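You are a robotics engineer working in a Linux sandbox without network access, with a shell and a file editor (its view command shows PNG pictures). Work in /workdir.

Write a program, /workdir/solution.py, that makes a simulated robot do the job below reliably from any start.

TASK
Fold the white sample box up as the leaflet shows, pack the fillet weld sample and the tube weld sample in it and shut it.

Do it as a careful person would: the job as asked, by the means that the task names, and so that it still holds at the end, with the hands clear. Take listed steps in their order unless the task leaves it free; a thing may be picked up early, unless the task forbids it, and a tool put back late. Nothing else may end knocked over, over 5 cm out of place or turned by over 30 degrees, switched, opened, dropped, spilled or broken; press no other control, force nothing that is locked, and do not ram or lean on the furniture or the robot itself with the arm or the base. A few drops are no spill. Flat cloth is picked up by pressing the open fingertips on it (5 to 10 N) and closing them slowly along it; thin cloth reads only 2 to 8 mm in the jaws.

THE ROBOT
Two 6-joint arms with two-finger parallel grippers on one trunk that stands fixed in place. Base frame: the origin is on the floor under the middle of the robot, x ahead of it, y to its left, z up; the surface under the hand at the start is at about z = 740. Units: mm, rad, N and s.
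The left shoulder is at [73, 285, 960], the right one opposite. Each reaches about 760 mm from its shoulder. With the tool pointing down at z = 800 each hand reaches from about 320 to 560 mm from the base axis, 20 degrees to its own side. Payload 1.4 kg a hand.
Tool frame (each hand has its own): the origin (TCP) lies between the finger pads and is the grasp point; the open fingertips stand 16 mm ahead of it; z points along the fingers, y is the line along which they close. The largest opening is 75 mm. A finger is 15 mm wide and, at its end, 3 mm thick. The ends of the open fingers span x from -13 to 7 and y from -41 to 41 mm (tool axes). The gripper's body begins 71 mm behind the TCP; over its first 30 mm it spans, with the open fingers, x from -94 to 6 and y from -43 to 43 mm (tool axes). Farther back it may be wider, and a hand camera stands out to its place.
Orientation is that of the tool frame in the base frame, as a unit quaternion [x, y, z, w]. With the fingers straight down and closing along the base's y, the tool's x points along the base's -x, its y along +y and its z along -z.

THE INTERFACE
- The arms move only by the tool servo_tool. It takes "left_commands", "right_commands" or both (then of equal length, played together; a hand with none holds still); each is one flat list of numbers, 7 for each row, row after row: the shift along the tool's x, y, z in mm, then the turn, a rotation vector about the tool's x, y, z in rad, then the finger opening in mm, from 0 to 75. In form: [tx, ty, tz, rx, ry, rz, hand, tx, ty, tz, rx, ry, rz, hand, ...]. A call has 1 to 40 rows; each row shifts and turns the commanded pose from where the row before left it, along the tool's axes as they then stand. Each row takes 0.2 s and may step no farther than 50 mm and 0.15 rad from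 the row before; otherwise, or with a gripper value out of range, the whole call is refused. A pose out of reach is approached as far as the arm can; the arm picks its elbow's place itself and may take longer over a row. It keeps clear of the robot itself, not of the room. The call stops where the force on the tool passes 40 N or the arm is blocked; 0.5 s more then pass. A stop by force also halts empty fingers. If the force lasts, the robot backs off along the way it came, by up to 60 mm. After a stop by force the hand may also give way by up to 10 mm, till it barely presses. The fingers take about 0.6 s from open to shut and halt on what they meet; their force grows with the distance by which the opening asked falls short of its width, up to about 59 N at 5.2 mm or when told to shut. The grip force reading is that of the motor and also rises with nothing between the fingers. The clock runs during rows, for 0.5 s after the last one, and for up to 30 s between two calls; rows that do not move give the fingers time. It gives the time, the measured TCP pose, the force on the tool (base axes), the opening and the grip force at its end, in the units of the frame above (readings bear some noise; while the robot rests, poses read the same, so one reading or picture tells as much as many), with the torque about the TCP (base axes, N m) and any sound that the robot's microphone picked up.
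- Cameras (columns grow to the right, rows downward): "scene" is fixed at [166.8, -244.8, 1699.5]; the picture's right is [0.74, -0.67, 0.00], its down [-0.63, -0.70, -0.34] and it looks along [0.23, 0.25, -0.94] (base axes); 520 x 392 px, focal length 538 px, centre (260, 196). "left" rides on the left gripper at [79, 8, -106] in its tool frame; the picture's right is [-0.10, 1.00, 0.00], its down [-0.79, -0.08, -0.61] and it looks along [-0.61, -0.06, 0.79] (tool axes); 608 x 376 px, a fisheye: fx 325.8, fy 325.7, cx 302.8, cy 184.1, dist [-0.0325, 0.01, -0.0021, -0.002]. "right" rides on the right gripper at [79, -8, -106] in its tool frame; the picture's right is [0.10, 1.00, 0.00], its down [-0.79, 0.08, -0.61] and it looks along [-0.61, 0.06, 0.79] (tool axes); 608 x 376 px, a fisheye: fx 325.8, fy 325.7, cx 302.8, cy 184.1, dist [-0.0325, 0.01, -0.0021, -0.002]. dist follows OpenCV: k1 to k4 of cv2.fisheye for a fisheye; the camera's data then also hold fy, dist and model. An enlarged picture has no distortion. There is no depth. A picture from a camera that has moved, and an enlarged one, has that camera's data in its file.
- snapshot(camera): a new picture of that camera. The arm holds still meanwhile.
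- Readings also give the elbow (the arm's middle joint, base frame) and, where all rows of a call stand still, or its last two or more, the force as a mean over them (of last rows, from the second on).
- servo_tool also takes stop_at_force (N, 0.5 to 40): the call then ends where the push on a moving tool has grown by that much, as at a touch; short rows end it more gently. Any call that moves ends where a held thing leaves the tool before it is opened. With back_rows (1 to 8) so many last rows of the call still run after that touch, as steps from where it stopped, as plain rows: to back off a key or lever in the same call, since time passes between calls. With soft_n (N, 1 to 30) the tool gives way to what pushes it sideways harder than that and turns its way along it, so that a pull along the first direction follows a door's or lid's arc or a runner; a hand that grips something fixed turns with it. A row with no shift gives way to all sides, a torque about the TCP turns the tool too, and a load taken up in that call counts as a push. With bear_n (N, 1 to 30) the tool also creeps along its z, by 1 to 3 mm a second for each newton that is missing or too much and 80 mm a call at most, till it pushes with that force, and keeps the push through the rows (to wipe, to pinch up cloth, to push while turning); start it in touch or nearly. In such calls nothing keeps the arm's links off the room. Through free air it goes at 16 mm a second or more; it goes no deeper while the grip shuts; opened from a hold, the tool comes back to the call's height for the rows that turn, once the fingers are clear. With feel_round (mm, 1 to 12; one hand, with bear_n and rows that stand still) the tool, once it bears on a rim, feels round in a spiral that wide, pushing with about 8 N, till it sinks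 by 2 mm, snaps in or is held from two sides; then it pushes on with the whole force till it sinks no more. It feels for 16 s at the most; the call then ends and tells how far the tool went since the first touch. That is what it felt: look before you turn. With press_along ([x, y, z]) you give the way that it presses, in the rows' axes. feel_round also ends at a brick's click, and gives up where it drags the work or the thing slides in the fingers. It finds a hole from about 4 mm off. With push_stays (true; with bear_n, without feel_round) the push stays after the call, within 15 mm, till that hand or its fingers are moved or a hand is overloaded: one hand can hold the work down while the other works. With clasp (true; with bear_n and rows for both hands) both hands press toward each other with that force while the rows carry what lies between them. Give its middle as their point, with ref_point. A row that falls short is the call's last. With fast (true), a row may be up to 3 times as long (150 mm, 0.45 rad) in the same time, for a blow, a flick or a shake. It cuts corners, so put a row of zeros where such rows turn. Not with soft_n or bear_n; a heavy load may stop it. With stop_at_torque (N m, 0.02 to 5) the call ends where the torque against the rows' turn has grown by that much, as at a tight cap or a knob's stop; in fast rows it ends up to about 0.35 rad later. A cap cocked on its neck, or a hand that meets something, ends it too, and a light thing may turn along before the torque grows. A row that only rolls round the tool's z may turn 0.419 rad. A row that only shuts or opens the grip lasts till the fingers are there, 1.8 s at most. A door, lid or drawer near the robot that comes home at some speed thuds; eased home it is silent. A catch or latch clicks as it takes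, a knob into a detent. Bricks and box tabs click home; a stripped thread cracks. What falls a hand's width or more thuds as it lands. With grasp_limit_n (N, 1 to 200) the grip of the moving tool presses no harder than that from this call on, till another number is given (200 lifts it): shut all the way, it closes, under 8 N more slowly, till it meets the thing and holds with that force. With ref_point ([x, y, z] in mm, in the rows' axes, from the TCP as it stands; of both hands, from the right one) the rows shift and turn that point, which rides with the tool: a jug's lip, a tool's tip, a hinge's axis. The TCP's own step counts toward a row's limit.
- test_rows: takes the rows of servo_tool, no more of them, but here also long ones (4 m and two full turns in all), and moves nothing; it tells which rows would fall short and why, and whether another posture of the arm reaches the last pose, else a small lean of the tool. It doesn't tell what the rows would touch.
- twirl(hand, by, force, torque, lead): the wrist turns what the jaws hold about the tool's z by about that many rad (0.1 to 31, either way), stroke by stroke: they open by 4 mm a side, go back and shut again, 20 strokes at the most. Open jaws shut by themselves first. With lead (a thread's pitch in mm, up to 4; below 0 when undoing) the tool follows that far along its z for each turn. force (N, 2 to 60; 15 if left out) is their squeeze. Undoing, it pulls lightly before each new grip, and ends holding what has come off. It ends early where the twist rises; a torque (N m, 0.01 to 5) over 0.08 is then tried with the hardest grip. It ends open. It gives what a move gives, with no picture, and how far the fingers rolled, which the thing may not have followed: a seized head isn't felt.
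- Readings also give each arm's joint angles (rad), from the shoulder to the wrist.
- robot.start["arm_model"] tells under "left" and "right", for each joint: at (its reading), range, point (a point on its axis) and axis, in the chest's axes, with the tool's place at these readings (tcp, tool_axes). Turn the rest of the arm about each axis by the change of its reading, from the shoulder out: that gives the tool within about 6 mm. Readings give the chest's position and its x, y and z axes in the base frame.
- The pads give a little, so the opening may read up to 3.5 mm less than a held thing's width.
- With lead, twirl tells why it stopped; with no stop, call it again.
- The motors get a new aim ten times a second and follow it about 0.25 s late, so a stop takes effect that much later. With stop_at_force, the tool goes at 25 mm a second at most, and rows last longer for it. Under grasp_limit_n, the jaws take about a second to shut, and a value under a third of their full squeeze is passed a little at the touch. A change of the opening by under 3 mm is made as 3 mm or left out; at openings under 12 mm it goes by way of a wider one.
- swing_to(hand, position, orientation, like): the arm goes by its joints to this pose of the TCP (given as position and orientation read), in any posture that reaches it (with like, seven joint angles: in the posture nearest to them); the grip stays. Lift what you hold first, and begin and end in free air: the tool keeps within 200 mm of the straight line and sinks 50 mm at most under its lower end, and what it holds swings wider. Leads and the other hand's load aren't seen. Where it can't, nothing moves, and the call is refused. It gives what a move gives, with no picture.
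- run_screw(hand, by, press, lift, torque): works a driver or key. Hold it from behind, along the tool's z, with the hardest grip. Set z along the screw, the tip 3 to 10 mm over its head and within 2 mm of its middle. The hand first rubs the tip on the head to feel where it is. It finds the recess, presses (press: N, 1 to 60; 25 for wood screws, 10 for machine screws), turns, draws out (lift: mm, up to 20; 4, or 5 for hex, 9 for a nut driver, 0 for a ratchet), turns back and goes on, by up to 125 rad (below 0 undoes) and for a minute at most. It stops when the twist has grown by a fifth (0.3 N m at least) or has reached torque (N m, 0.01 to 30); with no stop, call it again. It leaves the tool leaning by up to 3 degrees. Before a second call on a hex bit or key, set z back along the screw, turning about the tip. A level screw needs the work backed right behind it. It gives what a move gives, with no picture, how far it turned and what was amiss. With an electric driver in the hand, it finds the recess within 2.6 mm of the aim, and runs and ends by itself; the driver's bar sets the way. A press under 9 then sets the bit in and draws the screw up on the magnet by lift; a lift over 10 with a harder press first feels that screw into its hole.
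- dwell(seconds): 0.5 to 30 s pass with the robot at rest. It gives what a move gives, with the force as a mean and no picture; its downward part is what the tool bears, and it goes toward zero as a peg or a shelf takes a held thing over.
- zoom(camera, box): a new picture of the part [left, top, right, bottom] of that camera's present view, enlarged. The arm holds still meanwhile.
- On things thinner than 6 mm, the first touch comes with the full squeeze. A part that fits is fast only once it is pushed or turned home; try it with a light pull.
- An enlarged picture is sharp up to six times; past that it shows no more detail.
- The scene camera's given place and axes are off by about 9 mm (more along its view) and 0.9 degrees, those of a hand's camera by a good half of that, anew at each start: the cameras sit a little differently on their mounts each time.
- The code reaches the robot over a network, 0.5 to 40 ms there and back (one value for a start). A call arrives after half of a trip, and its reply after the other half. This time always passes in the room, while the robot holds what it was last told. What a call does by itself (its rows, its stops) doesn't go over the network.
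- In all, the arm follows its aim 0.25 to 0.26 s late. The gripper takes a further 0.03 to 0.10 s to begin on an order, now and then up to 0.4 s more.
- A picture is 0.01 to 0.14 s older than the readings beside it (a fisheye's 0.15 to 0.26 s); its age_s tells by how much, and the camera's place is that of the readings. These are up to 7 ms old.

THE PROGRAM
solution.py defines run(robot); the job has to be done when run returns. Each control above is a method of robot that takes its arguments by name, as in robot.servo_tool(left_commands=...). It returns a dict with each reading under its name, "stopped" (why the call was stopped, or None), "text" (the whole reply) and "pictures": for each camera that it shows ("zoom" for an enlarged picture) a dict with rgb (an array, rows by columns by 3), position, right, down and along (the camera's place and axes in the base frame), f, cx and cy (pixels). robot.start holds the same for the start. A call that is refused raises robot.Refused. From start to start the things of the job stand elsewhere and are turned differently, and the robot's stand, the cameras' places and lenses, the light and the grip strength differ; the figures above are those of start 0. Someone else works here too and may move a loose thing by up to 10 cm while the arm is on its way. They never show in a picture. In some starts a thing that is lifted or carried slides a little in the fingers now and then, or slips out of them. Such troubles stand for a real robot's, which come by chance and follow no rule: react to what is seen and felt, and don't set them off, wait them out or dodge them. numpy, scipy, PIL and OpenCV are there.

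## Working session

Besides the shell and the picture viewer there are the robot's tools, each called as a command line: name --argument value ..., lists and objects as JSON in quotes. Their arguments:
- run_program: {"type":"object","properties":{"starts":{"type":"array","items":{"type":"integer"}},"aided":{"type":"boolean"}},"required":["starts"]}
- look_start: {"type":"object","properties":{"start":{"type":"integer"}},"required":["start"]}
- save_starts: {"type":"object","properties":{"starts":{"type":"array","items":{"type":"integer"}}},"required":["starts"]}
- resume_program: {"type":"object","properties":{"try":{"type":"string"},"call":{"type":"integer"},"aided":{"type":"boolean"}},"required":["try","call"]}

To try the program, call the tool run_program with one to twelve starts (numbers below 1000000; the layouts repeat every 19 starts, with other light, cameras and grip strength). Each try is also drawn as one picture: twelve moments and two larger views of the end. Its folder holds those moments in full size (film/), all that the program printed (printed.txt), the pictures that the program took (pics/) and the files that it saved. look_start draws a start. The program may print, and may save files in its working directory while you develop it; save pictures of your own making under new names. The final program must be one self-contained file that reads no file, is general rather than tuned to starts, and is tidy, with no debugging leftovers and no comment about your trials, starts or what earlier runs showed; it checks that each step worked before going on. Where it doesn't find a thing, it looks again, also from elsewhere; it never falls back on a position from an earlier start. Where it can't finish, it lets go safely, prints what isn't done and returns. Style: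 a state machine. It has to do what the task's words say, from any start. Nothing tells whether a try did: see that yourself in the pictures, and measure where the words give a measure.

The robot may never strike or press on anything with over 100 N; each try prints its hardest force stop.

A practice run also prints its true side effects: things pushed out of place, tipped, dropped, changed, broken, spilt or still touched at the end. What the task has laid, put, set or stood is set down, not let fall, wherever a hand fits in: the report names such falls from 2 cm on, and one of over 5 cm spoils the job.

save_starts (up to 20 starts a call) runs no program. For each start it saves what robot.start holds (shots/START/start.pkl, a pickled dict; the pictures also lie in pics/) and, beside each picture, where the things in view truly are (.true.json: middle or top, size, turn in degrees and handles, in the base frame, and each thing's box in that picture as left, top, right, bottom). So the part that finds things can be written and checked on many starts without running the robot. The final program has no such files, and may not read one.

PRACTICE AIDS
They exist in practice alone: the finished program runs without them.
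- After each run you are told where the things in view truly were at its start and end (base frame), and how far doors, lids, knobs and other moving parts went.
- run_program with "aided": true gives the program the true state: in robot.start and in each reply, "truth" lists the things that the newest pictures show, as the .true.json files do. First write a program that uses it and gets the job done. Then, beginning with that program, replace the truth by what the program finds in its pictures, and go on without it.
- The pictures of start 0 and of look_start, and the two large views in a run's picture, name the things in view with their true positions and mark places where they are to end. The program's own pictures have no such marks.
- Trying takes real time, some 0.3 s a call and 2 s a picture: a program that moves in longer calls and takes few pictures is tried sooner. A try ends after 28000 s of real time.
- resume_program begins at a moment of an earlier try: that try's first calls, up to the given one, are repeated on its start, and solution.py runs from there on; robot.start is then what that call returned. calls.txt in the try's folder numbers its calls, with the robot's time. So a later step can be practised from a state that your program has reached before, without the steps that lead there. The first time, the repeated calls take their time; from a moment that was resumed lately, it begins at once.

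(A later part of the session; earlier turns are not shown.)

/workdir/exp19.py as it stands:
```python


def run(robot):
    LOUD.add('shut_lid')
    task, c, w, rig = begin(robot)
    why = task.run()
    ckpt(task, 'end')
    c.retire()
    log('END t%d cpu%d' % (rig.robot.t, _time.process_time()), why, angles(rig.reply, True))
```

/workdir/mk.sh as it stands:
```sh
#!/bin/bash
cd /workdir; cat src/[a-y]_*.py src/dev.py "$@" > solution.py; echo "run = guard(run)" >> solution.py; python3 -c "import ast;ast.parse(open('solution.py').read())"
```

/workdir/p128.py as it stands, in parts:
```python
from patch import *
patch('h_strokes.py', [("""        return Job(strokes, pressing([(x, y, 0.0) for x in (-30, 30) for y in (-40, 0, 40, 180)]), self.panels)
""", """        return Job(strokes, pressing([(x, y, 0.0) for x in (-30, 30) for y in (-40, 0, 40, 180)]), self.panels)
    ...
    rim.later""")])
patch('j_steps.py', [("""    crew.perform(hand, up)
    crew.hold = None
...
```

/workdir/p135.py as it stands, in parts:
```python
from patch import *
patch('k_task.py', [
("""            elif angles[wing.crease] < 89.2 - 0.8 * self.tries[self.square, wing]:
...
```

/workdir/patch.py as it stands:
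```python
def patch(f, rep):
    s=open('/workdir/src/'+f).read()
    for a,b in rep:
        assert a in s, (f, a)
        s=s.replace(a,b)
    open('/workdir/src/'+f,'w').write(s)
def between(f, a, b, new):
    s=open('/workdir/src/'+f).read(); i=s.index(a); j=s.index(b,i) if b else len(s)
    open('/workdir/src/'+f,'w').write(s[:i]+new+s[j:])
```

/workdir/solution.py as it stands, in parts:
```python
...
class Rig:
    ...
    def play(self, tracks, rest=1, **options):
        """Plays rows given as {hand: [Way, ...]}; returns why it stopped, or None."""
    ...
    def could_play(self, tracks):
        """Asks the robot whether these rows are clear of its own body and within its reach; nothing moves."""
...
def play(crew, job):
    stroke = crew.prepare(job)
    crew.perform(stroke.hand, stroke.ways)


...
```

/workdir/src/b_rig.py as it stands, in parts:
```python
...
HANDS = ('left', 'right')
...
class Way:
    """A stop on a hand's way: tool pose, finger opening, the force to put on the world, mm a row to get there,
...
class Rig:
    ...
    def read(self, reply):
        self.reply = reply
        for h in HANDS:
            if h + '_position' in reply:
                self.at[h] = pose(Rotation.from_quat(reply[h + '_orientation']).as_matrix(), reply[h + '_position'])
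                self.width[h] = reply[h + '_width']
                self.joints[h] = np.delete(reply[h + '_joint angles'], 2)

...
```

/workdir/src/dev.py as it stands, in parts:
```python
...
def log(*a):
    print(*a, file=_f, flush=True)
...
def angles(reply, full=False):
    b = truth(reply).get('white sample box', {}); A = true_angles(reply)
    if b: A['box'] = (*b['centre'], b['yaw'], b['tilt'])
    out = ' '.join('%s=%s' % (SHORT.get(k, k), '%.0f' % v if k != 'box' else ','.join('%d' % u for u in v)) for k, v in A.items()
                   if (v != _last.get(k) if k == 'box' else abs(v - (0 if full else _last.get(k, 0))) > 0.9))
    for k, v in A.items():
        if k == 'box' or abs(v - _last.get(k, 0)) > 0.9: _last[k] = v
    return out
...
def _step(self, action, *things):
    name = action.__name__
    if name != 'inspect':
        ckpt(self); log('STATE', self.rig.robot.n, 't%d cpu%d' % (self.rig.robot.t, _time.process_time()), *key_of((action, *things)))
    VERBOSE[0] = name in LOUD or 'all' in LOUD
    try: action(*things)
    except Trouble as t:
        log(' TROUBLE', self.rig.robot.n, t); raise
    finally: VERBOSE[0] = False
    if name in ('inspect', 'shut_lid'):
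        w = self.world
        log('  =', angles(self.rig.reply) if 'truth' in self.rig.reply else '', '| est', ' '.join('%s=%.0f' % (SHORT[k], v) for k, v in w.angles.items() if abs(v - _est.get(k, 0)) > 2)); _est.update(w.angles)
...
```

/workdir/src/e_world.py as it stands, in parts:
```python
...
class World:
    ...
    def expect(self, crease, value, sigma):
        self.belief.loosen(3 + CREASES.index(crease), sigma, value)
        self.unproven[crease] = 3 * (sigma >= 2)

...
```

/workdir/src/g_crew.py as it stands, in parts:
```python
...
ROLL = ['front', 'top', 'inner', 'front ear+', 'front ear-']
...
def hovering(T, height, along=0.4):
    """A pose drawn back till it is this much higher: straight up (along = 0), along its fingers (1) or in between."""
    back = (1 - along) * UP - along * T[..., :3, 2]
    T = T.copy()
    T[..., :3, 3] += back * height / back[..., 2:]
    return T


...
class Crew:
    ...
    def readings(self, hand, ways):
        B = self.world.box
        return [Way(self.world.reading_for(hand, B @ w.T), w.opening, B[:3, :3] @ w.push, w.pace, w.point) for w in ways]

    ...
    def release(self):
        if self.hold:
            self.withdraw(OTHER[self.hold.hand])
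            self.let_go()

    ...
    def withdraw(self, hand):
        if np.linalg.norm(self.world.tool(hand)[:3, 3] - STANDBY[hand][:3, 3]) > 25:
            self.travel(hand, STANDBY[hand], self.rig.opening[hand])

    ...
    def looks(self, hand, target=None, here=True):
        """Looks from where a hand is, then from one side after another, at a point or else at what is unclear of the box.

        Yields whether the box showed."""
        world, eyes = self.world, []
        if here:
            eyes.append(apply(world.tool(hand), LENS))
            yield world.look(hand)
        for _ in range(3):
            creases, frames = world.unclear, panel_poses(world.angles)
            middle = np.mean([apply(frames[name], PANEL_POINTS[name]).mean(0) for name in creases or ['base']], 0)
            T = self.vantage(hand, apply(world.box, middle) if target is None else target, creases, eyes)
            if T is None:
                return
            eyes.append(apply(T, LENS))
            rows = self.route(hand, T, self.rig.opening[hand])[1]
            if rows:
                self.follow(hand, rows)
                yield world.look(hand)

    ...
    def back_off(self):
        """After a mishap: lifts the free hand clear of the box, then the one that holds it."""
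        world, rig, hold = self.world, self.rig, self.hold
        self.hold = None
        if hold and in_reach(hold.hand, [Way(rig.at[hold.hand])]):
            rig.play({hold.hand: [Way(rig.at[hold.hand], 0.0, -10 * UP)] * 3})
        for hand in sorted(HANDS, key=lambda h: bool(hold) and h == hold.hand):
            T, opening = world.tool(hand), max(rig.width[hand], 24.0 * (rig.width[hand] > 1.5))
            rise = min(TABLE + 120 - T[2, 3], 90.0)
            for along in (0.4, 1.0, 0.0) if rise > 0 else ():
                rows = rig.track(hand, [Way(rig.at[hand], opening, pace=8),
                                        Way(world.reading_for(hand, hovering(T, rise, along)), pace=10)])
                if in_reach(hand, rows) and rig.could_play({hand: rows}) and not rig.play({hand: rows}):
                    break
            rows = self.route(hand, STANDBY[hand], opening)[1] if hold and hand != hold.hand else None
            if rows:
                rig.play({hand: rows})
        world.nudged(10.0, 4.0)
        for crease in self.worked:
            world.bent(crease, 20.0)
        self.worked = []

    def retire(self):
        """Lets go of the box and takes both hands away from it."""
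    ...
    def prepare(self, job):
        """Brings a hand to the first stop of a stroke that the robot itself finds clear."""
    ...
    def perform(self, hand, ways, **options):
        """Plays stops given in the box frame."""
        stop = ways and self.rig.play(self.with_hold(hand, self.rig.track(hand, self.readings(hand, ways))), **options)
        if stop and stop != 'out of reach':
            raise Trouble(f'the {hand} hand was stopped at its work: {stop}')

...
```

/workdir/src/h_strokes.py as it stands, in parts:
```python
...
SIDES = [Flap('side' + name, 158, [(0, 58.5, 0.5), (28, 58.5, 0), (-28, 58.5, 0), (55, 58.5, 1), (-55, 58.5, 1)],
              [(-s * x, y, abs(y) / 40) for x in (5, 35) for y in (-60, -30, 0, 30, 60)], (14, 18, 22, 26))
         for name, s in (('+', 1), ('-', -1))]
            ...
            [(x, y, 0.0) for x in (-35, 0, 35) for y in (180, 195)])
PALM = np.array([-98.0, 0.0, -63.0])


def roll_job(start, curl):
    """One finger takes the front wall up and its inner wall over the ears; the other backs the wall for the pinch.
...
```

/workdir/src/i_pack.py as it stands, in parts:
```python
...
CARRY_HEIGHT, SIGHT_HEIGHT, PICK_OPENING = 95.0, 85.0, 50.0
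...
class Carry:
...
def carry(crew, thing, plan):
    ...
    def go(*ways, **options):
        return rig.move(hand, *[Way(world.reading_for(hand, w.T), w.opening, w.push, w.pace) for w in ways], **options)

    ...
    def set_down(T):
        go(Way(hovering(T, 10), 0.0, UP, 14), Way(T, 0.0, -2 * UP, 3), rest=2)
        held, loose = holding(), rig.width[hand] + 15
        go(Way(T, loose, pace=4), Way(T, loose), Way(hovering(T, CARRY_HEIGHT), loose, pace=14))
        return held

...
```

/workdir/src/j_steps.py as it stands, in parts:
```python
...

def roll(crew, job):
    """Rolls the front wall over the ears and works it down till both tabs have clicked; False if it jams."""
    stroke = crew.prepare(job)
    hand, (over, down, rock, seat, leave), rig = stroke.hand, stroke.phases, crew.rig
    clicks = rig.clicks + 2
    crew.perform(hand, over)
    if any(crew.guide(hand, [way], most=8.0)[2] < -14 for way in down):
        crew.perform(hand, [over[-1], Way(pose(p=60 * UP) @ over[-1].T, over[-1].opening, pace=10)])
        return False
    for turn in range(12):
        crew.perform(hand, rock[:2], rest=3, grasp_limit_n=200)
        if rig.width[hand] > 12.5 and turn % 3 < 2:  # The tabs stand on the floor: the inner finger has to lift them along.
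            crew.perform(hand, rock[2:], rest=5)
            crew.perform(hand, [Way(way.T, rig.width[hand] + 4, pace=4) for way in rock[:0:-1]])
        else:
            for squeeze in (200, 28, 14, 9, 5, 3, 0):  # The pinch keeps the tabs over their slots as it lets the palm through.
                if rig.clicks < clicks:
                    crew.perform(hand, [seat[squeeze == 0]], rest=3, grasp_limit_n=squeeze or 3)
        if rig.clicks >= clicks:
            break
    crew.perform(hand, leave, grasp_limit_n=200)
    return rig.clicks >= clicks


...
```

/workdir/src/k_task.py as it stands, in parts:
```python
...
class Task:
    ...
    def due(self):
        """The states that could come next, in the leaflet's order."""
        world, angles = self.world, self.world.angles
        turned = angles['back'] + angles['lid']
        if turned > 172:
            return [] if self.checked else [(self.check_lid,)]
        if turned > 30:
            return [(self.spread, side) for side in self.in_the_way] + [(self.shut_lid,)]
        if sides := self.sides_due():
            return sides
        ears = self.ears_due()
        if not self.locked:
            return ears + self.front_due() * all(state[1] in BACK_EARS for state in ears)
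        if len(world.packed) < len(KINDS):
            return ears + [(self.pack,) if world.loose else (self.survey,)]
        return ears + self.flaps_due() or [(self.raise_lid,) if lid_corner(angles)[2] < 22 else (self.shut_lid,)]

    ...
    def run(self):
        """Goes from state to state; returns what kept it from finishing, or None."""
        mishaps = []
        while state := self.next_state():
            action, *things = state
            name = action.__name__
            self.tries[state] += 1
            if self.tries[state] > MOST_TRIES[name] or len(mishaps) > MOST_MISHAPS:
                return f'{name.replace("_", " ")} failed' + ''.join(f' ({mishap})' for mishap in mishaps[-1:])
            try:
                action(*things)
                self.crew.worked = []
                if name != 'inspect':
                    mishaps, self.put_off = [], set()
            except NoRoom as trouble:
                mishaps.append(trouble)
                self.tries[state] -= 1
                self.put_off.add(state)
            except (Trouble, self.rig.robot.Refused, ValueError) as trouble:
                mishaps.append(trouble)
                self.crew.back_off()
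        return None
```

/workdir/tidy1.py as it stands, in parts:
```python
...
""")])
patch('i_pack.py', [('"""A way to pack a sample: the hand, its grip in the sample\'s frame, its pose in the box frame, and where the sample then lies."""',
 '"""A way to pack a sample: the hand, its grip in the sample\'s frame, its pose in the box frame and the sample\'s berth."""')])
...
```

```bash
cd /workdir && sed -n 260,345p src/e_world.py; sed -n 75,187p src/b_rig.py
```

```text
        best = self.fit([view], prior, without=without)
        spread = math.sqrt(prior.P[0, 0])
        if (best.share < 0.7 and best.seen.sum() > 25) or spread > 15:
            moved = Belief(prior.x, prior.P)
            moved.nudge(*SHOVE)
            faces = [apply(T, np.pad(outline, ((0, 0), (0, 1))))
                     for outline, T in zip(OUTLINES, panel_poses(self.angles).values())]
            turns = prior.x[2] + np.radians(np.arange(-180, 180, 5) if prior.P[2, 2] > 0.3 else np.arange(-32, 33, 4))
            card = np.clip((view.pale - 0.2) / 0.08, -1, 1) * ((view.light > -0.9) | view.wood)
            for _, *place in best_places(view, self.camera(view, prior.x)[0], card, faces, prior.x[:2], 110 + 2 * spread, turns,
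                                         5.0, 25)[:4]:
                for belief, penalty in ((prior, 0), (moved, 10)):
                    other = self.fit([view], belief, np.concatenate([place, prior.x[3:]]), without=without)
                    other.score, other.moved = other.score - penalty, belief is moved
                    best = max(best, other, key=lambda b: b.score)
        return best

    def scan(self, view, x, axes, without):
        """The angles, one for each axis of creases, at which the box best fits a view; None if none stand out."""
        C, state = self.camera(view, x)[0], x[:17].copy()
        tied = [[3 + CREASES.index(name) for name in axis] for axis in axes]
        counted = ~MOVED[[CREASES.index(name) for name in without]].any(0)
        spans = [(-60, 130) if 'ear' in axis[0] else (0, 95 if axis[0] in ('top', 'back', 'lid') else 110) for axis in axes]
        grid = np.array(list(itertools.product(*(np.arange(*span, 2.2 * len(axes)) for span in spans))))
        grid = grid[grid.sum(1) < 150] if self.gaping and axes[0] == ('back',) else grid
        doubts = np.maximum([self.doubt(axis[0]) for axis in axes], 6)
        scores = -np.minimum((((grid - [x[k[0]] for k in tied]) / doubts) ** 2).sum(1) / 2, 5)
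        for n, angles in enumerate(grid):
            for k, angle in zip(tied, angles):
                state[k] = angle
            edges = Edges(view, C, state)
            scores[n] += (edges.hits(1 + 1.5 * len(axes)) - 0.35 * edges.weight) @ counted[edges.panel]
        best = grid[scores.argmax()]
        return best if scores.max() > scores[np.abs(grid - best).max(1) > 14].max() + 3.5 else None

    def look(self, name):
        """Takes a picture and learns from it of the box and its creases; True if it showed the box."""
        view = self.view(name, self.rig.snap(name))
        unknown = [crease for crease in CREASES if self.doubt(crease) > 8]
        seen = self.locate(view, unknown)
        if seen.share < 0.35 and seen.seen.sum() > 25:
            return False
        misfits = {crease for crease, share in seen.shares() if share < 0.3 and self.unproven[crease] > 0}
        prior = Belief(self.belief.x, self.belief.P)
        for group in SOUGHT_TOGETHER:
            axes = [axis for axis in group if axis[0] in unknown or misfits & set(sum(group, ()))]
            rest = [crease for crease in unknown if crease not in sum(axes, ())]
            if axes and not any(moved_by(crease, axes[0][0]) for crease in rest):
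                angles = self.scan(view, seen.x, axes, rest)
                for axis, angle in zip(axes, () if angles is None else angles):
                    for k in (3 + CREASES.index(crease) for crease in axis):
                        prior.loosen(k, 4.0, angle)
                        seen.x[k], unknown = angle, rest
        if seen.moved:
            prior.nudge(*SHOVE)
        seen = self.fit([view], prior, seen.x, SETTLE[2:], unknown)
        fits = seen.share > 0.45 and seen.matched.sum() > (20 if prior.P[0, 0] < 15 ** 2 else 60)
        if fits:
            self.belief, self.found = seen, True
            self.unproven.subtract(crease for crease, share in seen.shares() if share > 0.6)
        return fits

    def clarity(self, hand, T, creases):
        """How well a hand's camera would show the box and these creases from a true pose."""
        view, x = copy.copy(self.views[hand]), self.belief.x
        view.read = self.reading_for(hand, T)
        self.blank_out(view)
        edges = Edges(view, self.camera(view, x)[0], x[:17])
        shifts = np.abs(edges.by_box()[:, [3 + CREASES.index(crease) for crease in creases]])
        return np.log(1 + edges.weight @ shifts).sum() / max(len(creases), 1) + math.log(1 + min(edges.weight.sum(), 150))

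    def spot(self, name, survey=False):
        """The samples in a camera's last picture; the list of loose ones is brought up to date. A survey also maps the table."""
        view = self.views[name]
        C = self.camera(view, self.belief.x)[0]
        card = Edges(view, C, self.belief.x[:17]).card
        steel = steel_evidence(view, card)
        found = spot_samples(view, C, card, steel)
        loose = [new for new in found if not self.counted(new)]
        for old in self.loose:
            uv = view.cam.pixels(apply(inv(C), old.points()))
            gone = sample(view.usable * view.wood, uv).min() > 0.99
            same = [new for new in found if old.distance(new) < 40]
            if not gone and all(survey and new.score < old.score - 0.05 for new in same):
                loose = [new for new in loose if new not in same] + [old]
            for new in same:
        self.trim = {h: np.zeros(6) for h in HANDS}
        self.push = {h: NO_PUSH for h in HANDS}
        self.opening = {h: float(self.width[h]) for h in HANDS}
        self.clicks = 0

    def read(self, reply):
        self.reply = reply
        for h in HANDS:
            if h + '_position' in reply:
                self.at[h] = pose(Rotation.from_quat(reply[h + '_orientation']).as_matrix(), reply[h + '_position'])
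                self.width[h] = reply[h + '_width']
                self.joints[h] = np.delete(reply[h + '_joint angles'], 2)

    def row(self, hand, way):
        q = joints_for(hand, way.T)[0]
        change = wrap(q - joints_for(hand, self.goal[hand])[0])
        self.lead[hand] = np.clip(self.lead[hand] + LAG_GAIN * change, LAG_LOW, LAG_HIGH)
        self.trim[hand] = self.trim[hand] * math.exp(-np.abs(change).max() / 0.5)
        bent = loaded(hand, q, way.push, way.point) - q
        bent *= MOST_OFFSET / max(MOST_OFFSET, np.linalg.norm(arm_at(hand, q + bent)[0][:3, 3] - way.T[:3, 3]))
        step = inv(self.cmd[hand]) @ arm_at(hand, q + bent + self.lead[hand] + self.trim[hand])[0]
        shift, turn = step[:3, 3], rotvec(step[:3, :3])
        shift = shift * min(1.0, 49.5 / max(np.linalg.norm(shift), 1e-9))
        turn = turn * min(1.0, 0.149 / max(np.linalg.norm(turn), 1e-9))
        self.cmd[hand] = self.cmd[hand] @ pose(rot(turn), shift)
        self.goal[hand], self.opening[hand], self.push[hand] = way.T.copy(), way.opening, way.push
        return [float(v) for v in (*shift, *turn, min(75.0, max(0.0, way.opening)))]

    def play(self, tracks, rest=1, **options):
        """Plays rows given as {hand: [Way, ...]}; returns why it stopped, or None."""
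        for h, track in tracks.items():
            if not in_reach(h, track):
                raise Trouble(f'the {h} hand cannot reach')
        first, count, halts = 0, max(len(t) for t in tracks.values()) + rest, 0
        while first < count:
            span = range(first, min(first + 40, count))
            commands = {h + '_commands': [v for i in span for v in self.row(h, track[min(i, len(track) - 1)])]
                        for h, track in tracks.items()}
            self.read(self.robot.servo_tool(**commands, **options))
            self.clicks += sum(line.count('click') for line in self.reply['text'].splitlines() if 'heard' in line)
            stop, short = self.reply['stopped'], [h for h in tracks if f'{h} hand out of reach' in self.reply['text']]
            for h in HANDS if stop else short:
                self.lose_track(h)
            row = re.search(r'row (\d+).*left the tool', stop or '')
            if row and halts < 3:  # Card that springs off the fingers is no reason to stop.
                first, halts = first + max(int(row[1]) - 2, 0), halts + 1
            elif stop or short:
                return stop or 'out of reach'
            else:
                first = span.stop
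        return None

    def could_play(self, tracks):
        """Asks the robot whether these rows are clear of its own body and within its reach; nothing moves."""
        trial, commands = copy.copy(self), {}
        vars(trial).update({name: dict(value) for name, value in vars(self).items() if isinstance(value, dict)})
        for h, track in tracks.items():
            last, rows, stride = self.cmd[h], [], math.ceil(len(track) / 40)
            for left, way in zip(range(len(track) - 1, -1, -1), track):
                opening = trial.row(h, way)[-1]
                if left % stride == 0:
                    step, last = inv(last) @ trial.cmd[h], trial.cmd[h]
                    rows += [float(v) for v in (*step[:3, 3], *rotvec(step[:3, :3]), opening)]
            commands[h + '_commands'] = rows
        try:
            return 'would fall short' not in self.robot.test_rows(**commands)['text']
        except self.robot.Refused:
            return False

    def lose_track(self, hand):
        """The robot has put its own command in place of ours: start again from the readings."""
        self.goal[hand], self.push[hand], self.trim[hand] = self.at[hand].copy(), NO_PUSH, np.zeros(6)
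        self.cmd[hand] = arm_at(hand, joints_for(hand, self.at[hand])[0] + self.lead[hand])[0]

    def track(self, hand, ways):
        """Rows from the last goal through these stops."""
        rows = []
        last = Way(self.goal[hand], self.opening[hand], self.push[hand])
        for way in ways:
            opening = last.opening if way.opening is None else way.opening
            shift = np.linalg.norm(way.T[:3, 3] - last.T[:3, 3]) + abs(opening - last.opening) / 2
            angle = np.linalg.norm(rotvec(last.T[:3, :3].T @ way.T[:3, :3]))
            n = math.ceil(max(1, shift / way.pace, angle / 0.12, np.linalg.norm(way.push - last.push) / 2.5))
            rows += [Way(blend(last.T, way.T, s), last.opening + s * (opening - last.opening),
                         last.push + s * (way.push - last.push), point=way.point) for s in np.arange(1, n + 1) / n]
            last = rows[-1]
        return rows

    def move(self, hand, *ways, rest=1, **options):
        return self.play({hand: self.track(hand, ways)}, rest, **options)

    def miss(self, hand):
        return self.goal[hand][:3, 3] - self.at[hand][:3, 3]

    def settle(self, hand, within=1.0, tries=3):
        """In free air, takes out what friction has left between the goal and the readings."""
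        for _ in range(tries):
            goal, miss = self.goal[hand], np.linalg.norm(self.miss(hand))
            if miss > 6 or np.linalg.norm(rotvec(goal[:3, :3].T @ self.at[hand][:3, :3])) > 0.03:
                self.lose_track(hand)
                self.move(hand, Way(goal))
                continue
            if miss < within:
                break
            error = wrap(joints_for(hand, self.goal[hand])[0] - joints_for(hand, self.at[hand])[0])
            lead = np.clip(self.lead[hand] + LAG_GAIN * error, LAG_LOW, LAG_HIGH)
            self.trim[hand] = self.trim[hand] + 0.8 * error * (np.abs(lead - self.lead[hand]) < np.abs(error))
            self.lead[hand] = lead
            self.move(hand, Way(self.goal[hand]))

    def snap(self, camera):
        self.reply = self.robot.snapshot(camera=camera)
        return self.reply['pictures'][camera]
```

```bash
cd /workdir && python3 - <<'E'
import glob,re,collections
n=0
for f in sorted(glob.glob('runs/1*_start*/log.txt')):
    r=f.split('/')[1]
    if r[:3] not in ('101','106','111','116','121','135'): continue
    n+=1; st=''
    L=open(f).read().split('\n')
    for i,l in enumerate(L):
        if l.startswith('STATE'): st=' '.join(l.split()[4:])
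        if 'TROUBLE' in l or ('!!' in l and 'force on the tool' in l and 'TROUBLE' not in L[i+1]):
            print(r,st,'|',re.sub(r'\(the readings.*|; the commanded.*','',l.strip())[:150])
print(n)
E
```

```text
101_start21 fold wing- | TROUBLE 543 the right hand was stopped at its work: stopped in row 3 (right hand): the arm was blocked (hand on something outside)
101_start33 turn_ear front ear+ | TROUBLE 284 no room to work on the front ear+
101_start33 fold wing- | TROUBLE 590 the right hand was stopped at its work: stopped in row 3 (right hand): the arm was blocked (hand on something outside)
106_start23 fold_side side- | TROUBLE 99 the left hand was stopped at its work: stopped in row 3 (left hand): the force on the tool passed its limit at 40 N 
106_start31 fold wing- | TROUBLE 471 the right hand was stopped at its work: stopped in row 2 (right hand): the arm was blocked (hand on something outside)
106_start37 pack | !! call 395 servo_tool stopped in row 2 (right hand): the force on the tool passed its limit at 40 N 
106_start37 fold wing- | TROUBLE 494 the right hand was stopped at its work: stopped in row 2 (right hand): the arm was blocked (hand on something outside)
111_start44 fold front | TROUBLE 279 the left hand was stopped at its work: stopped in row 7 (left hand): the force on the tool passed its limit at 40 N 
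111_start44 fold wing+ | TROUBLE 428 no room to work on the wing+
111_start44 fold wing+ | TROUBLE 473 the right hand cannot reach
116_start46 fold_side side+ | TROUBLE 106 the left hand was stopped at its work: stopped in row 7 (right hand): the arm was blocked (hand on something outside)
116_start46 fold wing- | TROUBLE 618 the right hand was stopped at its work: stopped in row 3 (right hand): the arm was blocked (hand on something outside)
116_start47 fold wing+ | TROUBLE 476 the right hand was stopped at its work: stopped in row 6 (right hand): the force on the tool passed its limit at 46 N 
116_start48 fold wing+ | !! call 603 servo_tool stopped in row 8 (left hand): the force on the tool passed its limit at 45 N 
116_start51 fold wing- | TROUBLE 588 the right hand was stopped at its work: stopped in row 2 (right hand): the arm was blocked (hand on something outside)
116_start52 squash_ear back ear+ | TROUBLE 172 the right hand cannot reach
116_start52 fold wing- | TROUBLE 572 the right hand was stopped at its work: stopped in row 3 (right hand): the arm was blocked (hand on something outside)
116_start52 fold wing- | TROUBLE 602 the right hand was stopped at its work: stopped in row 3 (right hand): the arm was blocked (hand on something outside)
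116_start52 fold flap | TROUBLE 680 the left hand was stopped at its work: stopped in row 3 (left hand): the arm was blocked (hand on something outside)
121_start57 pack | !! call 400 servo_tool stopped in row 2 (right hand): the force on the tool passed its limit at 40 N 
135_start72 roll_front | TROUBLE 401 the right hand was stopped at its work: stopped in row 4 (left hand): the force on the tool passed its limit at 40 N 
135_start73 fold front | TROUBLE 252 the left hand was stopped at its work: stopped in row 7 (left hand): the force on the tool passed its limit at 40 N 
135_start73 pack | !! call 380 servo_tool stopped in row 2 (right hand): the force on the tool passed its limit at 40 N 
56
```

```bash
cd /workdir && cat src/l_run.py && sed -n 1,40p src/a_base.py && sed -n 286,345p src/g_crew.py && grep -v '  look\|   \. \|   & ' runs/135_start81/log.txt | cut -c1-200 | sed -n '/fold wing+/,$p'
```

```text
def run(robot):
    task = Task(Crew(World(Rig(robot))))
    try:
        hindrance = task.run()
    finally:
        task.crew.retire()
    print(f'Not done: {", ".join(task.undone())}; {hindrance}.' if hindrance else 'The box is folded, packed and shut.')
"""Folds a roll-end mailer box as its leaflet shows, packs two weld samples in it and shuts it.

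The order is: both sides up, the four ears in, the front wall up and rolled over its ears till the tabs click, the samples in,
the lid's wings and flap in, the lid over and its flap tucked behind the front wall. Card springs back, so each crease is
overfolded and then looked at; Task, the state machine, picks each step from what was last seen.

Units are mm, N and s; angles are in degrees for creases and in rad for joints and turns of the box. The box frame has its
origin in the middle of the box's floor, with y toward the lid and z up.
"""
import collections
import contextlib
import copy
import itertools
import math
import re

import cv2
import numpy as np
from scipy import ndimage
from scipy.spatial.transform import Rotation


# ---- Geometry.

LENGTHWISE, CROSSWISE, UP = np.eye(3)


def unit(v):
    v = np.asarray(v, float)
    return v / np.linalg.norm(v)


def dot(a, b):
    return np.sum(a * b, -1)


def cross(a, b):
    a, b = np.asarray(a, float), np.asarray(b, float)
    return a[..., [1, 2, 0]] * b[..., [2, 0, 1]] - a[..., [2, 0, 1]] * b[..., [1, 2, 0]]


    def shunt(self, place):
        """Slides and turns the box over the table by a standing wall."""
        world, home, best = self.world, self.world.belief.x[BOX].copy(), (np.inf, None)
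        self.release()
        boxes = np.array([box_pose(x) for x in np.linspace(home, place, 2 + int(remoteness(place, home) / 25))])
        for hand, wall in itertools.product(HANDS, self.standing_walls()):
            holds = pinching(world.angles, [wall], (0, 30, -30), 1.0)
            card = self.card(holds.touched)
            for T, cost in zip(holds.T, holds.cost):
                hold = Hold(hand, T, holds.push, holds.opening)
                poses = Poses(world, hand, np.concatenate([boxes @ T, boxes[[0, -1]] @ hold.over()]), hold.opening, NO_PUSH)
                room = poses.room.min()
                if room > 0:
                    room = min(room, poses.pick([0]).gap_to(card, 8)[0], poses.gap_to(world.clutter).min())
                best = min(best, (cost + tightness(room), hold), key=lambda entry: entry[0])
        hold = best[1]
        if hold is None:
            if remoteness(place, home) < 50:
                raise Trouble('no hand can move the box')
            return self.shunt((home + place) / 2)
        if not self.take_hold(hold):
            return
        hand = hold.hand
        held = inv(world.tool(hand)) @ world.box
        self.rig.move(hand, *[Way(world.reading_for(hand, B @ inv(held)), 0.0, -UP, 14) for B in boxes[1:]], rest=2)
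        B = world.tool(hand) @ held
        world.belief.x[BOX] = B[0, 3], B[1, 3], math.atan2(B[1, 0], B[0, 0])
        world.nudged(4.0, 2.0)
        hold.anchor = self.rig.at[hand].copy()
        self.let_go()
        self.inspect(hand)

    def drag(self, place):
        """Slides the flat blank over the table under one hand's fingertips."""
        world, best = self.world, (np.inf, None)
        shift = (place - world.belief.x[BOX]) * [1, 1, 0]
        self.release()
        for hand in HANDS:
            T, poses, cost = self.free_holds(hand, pressing(DRAG_SPOTS, -DRAG_FORCE * UP), self.card())
            for part in (0.5, 1.0):
                later = Poses(world, hand, pose(p=part * shift) @ poses.T, 0.0,
                              -DRAG_FORCE * UP + TABLE_GRIP * DRAG_FORCE * unit(shift))
                poses.room = np.minimum.reduce([poses.room, later.room, later.gap_to(world.clutter)])
            total = cost + tightness(poses.room)
            if len(T) and total.min() < best[0]:
                best = (total.min(), Hold(hand, T[total.argmin()], -DRAG_FORCE * UP, 0.0))
        hold = best[1]
        if hold is None:
            if np.linalg.norm(shift) < 50:
                raise Trouble('no hand can slide the box')
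            return self.drag(place - shift / 2)
        if not self.take_hold(hold):
            return
        hand, start = hold.hand, world.tool(hold.hand)[:3, 3]
        way = world.reading_for(hand, pose(p=shift) @ world.tool(hand))
        pull = DRAG_FORCE * (TABLE_GRIP * unit(shift) - UP)
        self.rig.move(hand, Way(hold.anchor, 0.0, pull), Way(way, 0.0, pull, 12), rest=2)
        lack = np.clip(self.rig.miss(hand) @ unit(shift), 0, 30)
        self.rig.move(hand, Way(way, 0.0, pull + 0.12 * lack * unit(shift)), rest=3)
STATE 424 t756 cpu105 fold wing+
 SHUNT [ 375. -105.    0.]
  -> S+=89 fe+=90 fe-=90 F=90 T=83 I=96 box=378,-104,741,0,0
 job 441 l z[ -2   0 -10] x[ -2 -10   0] hold [-40 215] z[  3  -2 -10] 
   touch 4.1 off [8 0 1]
   crept [-1  1  2]
   under: [ 0  0 -2] w+=10 box=378,-104,742,0,0 | rise 6 [-1 -2  1] w+=88 
   top [ 0  0 -1]  w+=172 box=378,-104,741,0,0
  = w+=91 box=378,-104,742,0,0 | est S+=89 fe+=90 fe-=90 F=89 T=86 I=94 w+=91
STATE 464 t828 cpu120 fold wing-
 SHUNT [ 400. -175.    0.]
  -> box=405,-175,741,0,0
 job 486 r z[  2   0 -10] x[ -2 -10   0] hold [ 40 280] z[-3 -5 -8] 
   touch 2.8 off [-9 -3  1]
   crept [ 2 -1  2]
   under: [ 1 -1  0] w-=11 box=405,-175,742,0,0 | rise 5 [-1  0  5] w-=87 
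   top [ 4 -1  0]  w-=172
  = w-=89 | est w-=90
STATE 506 t917 cpu145 fold flap
 job 520 l z[  0  -2 -10] x[-10   2   0] hold [  0 180] z[  0   3 -10] 
   touch 3.8 off [0 8 1]
   crept [-1  0  2]
   under: [-1  0 -5] fl=7 | rise 6 [ 3 -4 -1] fl=93 
   top [ 1 -9 -6]  fl=146
  = fl=75 | est fl=76
STATE 542 t967 cpu146 square wing-
 job 554 l z[ 2 -3 -9] x[ 1  9 -3] hold [ 15 185] z[  0   3 -10] 
   under: [ 9 -1 -2] w-=105 | rise 1 [13 -1 -2] w-=125 
   top [ 1 -1 -2]  w-=172 box=405,-175,741,0,0
  = w-=95 box=405,-175,742,0,0 | est w-=94
STATE 562 t997 cpu149 raise_lid
 job 574 l z[ 0 -6 -8] x[-10   0   0] hold [  0 -78] z[ 0  5 -8] 
   touch 2.0 off [-1 10  1]
   crept [-2  1  2]
   under: [-1  0  0] fe+=91 L=3 box=405,-175,741,0,0 | rise 0 [-1  0  0]  
   top [ -3  -6 -11]  L=42
  = L=15 | est L=16
STATE 587 t1036 cpu150 shut_lid
 job 599 l z[ 0 -7 -7] x[-10   0   0] hold [  0 -78] z[ 0  5 -8] 
  = be+=90 be-=90 | est B=87 L=91 w+=88 w-=88 fl=88
STATE 627 t1104 cpu153 check_lid
END t1115 cpu154 None S+=90 S-=91 F=90 T=83 I=96 B=88 L=94 w-=94 fl=86
```

```bash
cd /workdir && cat > p136.py <<'E'
from patch import *
patch('k_task.py', [
("""        world, angles = self.world, self.world.angles
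        self.locked = roll(self.crew, roll_job(angles['front'], angles['top'] + angles['inner']))
        if self.locked:
            for crease, angle in zip(ROLL, (90.0, 86.0, 94.0, 90.0, 90.0)):
                world.expect(crease, angle, 1.5)
        else:
            for crease, angle in zip(ROLL, (52.0, 45.0, 45.0)):
                world.expect(crease, angle, 30.0)
        for side in SIDES:
            world.expect(side.crease, *(89.5, 0.5) if self.locked else (angles[side.crease], 4.0))
""", """        crew, world, angles = self.crew, self.world, self.world.angles
        if angles['front'] < 80:  # No tab is in its slot.
            self.rig.clicks = 0
        stroke = crew.prepare(roll_job(angles['front'], angles['top'] + angles['inner']))
        try:
            roll(crew, stroke)
        finally:
            self.locked, crew.worked = self.rig.clicks >= TABS, []
            for crease, angle in zip(ROLL, (90.0, 86.0, 94.0, 90.0, 90.0) if self.locked else (52.0, 45.0, 45.0)):
                world.expect(crease, angle, 1.5 if self.locked else 30.0)
            for side in SIDES:
                world.expect(side.crease, *(89.5, 0.5) if self.locked else (angles[side.crease], 4.0))
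"""),
("""            except (Trouble, self.rig.robot.Refused, ValueError) as trouble:
""", """            except Exception as trouble:  # A move was stopped or refused, or could not be worked out.
"""),
])
patch('j_steps.py', [
('''def roll(crew, job):
    """Rolls the front wall over the ears and works it down till both tabs have clicked; False if it jams."""
    stroke = crew.prepare(job)
    hand, (over, down, rock, seat, leave), rig = stroke.hand, stroke.phases, crew.rig
    clicks = rig.clicks + 2
''', '''def roll(crew, stroke):
    """Rolls the front wall over the ears and, unless it jams, works it down till both tabs have clicked."""
    hand, (over, down, rock, seat, leave), rig = stroke.hand, stroke.phases, crew.rig
'''),
("""over[-1].opening, pace=10)])
        return False
""", """over[-1].opening, pace=10)])
        return
"""),
("""                if rig.clicks < clicks:
""", """                if rig.clicks < TABS:
"""),
("""        if rig.clicks >= clicks:
            break
    crew.perform(hand, leave, grasp_limit_n=200)
    return rig.clicks >= clicks
""", """        if rig.clicks >= TABS:
            break
    crew.perform(hand, leave, grasp_limit_n=200)
"""),
])
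patch('h_strokes.py', [("""PALM = np.array([-98.0, 0.0, -63.0])
""", """PALM = np.array([-98.0, 0.0, -63.0])
TABS = 2
""")])
patch('i_pack.py', [("""        go(Way(T, loose, pace=4), Way(T, loose), Way(hovering(T, CARRY_HEIGHT), loose, pace=14))
""", """        go(Way(T, loose, pace=4))
        go(Way(T, loose), Way(hovering(T, CARRY_HEIGHT), loose, pace=14))
""")])
patch('g_crew.py', [("""        for _ in range(3):
            try:
                self.release()
                for hand in HANDS:
                    self.withdraw(hand)
                return
            except Trouble:
                self.back_off()
""", """        for attempt in range(4):
            with contextlib.suppress(Exception):
                if attempt:
                    self.back_off()
                self.release()
                for hand in HANDS:
                    self.withdraw(hand)
                return
""")])
patch('l_run.py', [("""    finally:
        task.crew.retire()
""", """    except Exception as trouble:
        hindrance = f'the hands could not back off ({trouble})'
    task.crew.retire()
""")])
patch('dev.py', [("""        log(' TROUBLE', self.rig.robot.n, t); raise
""", """        log(' TROUBLE', self.rig.robot.n, t); raise
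    except Exception:
        import traceback; log(' TROUBLE BUG', self.rig.robot.n, traceback.format_exc()[-900:]); raise
""")])
E
python3 p136.py && grep -n "grasp_limit" src/*.py && cat t65.py
```

```text
src/j_steps.py:72:        crew.perform(hand, rock[:2], rest=3, grasp_limit_n=200)
src/j_steps.py:79:                    crew.perform(hand, [seat[squeeze == 0]], rest=3, grasp_limit_n=squeeze or 3)
src/j_steps.py:82:    crew.perform(hand, leave, grasp_limit_n=200)
import glob, re, collections, sys
base = {'survey':1,'fold_side':2,'turn_ear':4,'squash_ear':4,'fold':4,'roll_front':1,'pack':2,'raise_lid':1,'shut_lid':1,'check_lid':1,'nudge':2}
for r in sys.argv[1:]:
  for f in sorted(glob.glob('/workdir/runs/%s_start*/log.txt' % r)):
    t = open(f).read()
    c = collections.Counter(m for m in re.findall(r'(?m)^STATE \d+ \S+ \S+ (\S+)', t))
    print(f.split('/')[3], {k: c[k] - base[k] for k in base if c[k] != base[k]}, 'TR', t.count('TROUBLE'), 'SH', t.count('SHUNT'), 'SLIP', t.count('SLIP'), re.findall(r'END (\S+ \S+ \S+)', t))
    for l in t.split('\n'):
        if 'TROUBLE' in l or '!! call' in l and 'heard' not in l and 'left the tool' not in l: print('     ', l[:170])
```

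```bash
cd /workdir && cat > p137.py <<'E'
from patch import *
patch('g_crew.py', [("rig.could_play({hand: rows}) and not rig.play({hand: rows}):", "rig.could_play({hand: rows}) and not rig.play({hand: rows}, grasp_limit_n=200):")])
E
python3 p137.py && sed -i "s/'nudge':2}/'nudge':2,'square':0,'spread':0}/" t65.py && ./mk.sh exp19.py && python3 -c "import ast;ast.parse(open('solution.py').read())" && grep -n '.\{131,\}' src/[a-y]_*.py
```

```text
src/h_strokes.py:126:        for (hand, R, _, cost), along in itertools.product(grips(-self.out, ((22, 0.0), (32, 0.5)), both_ways((20, 0.5))), (0, 25)):
```

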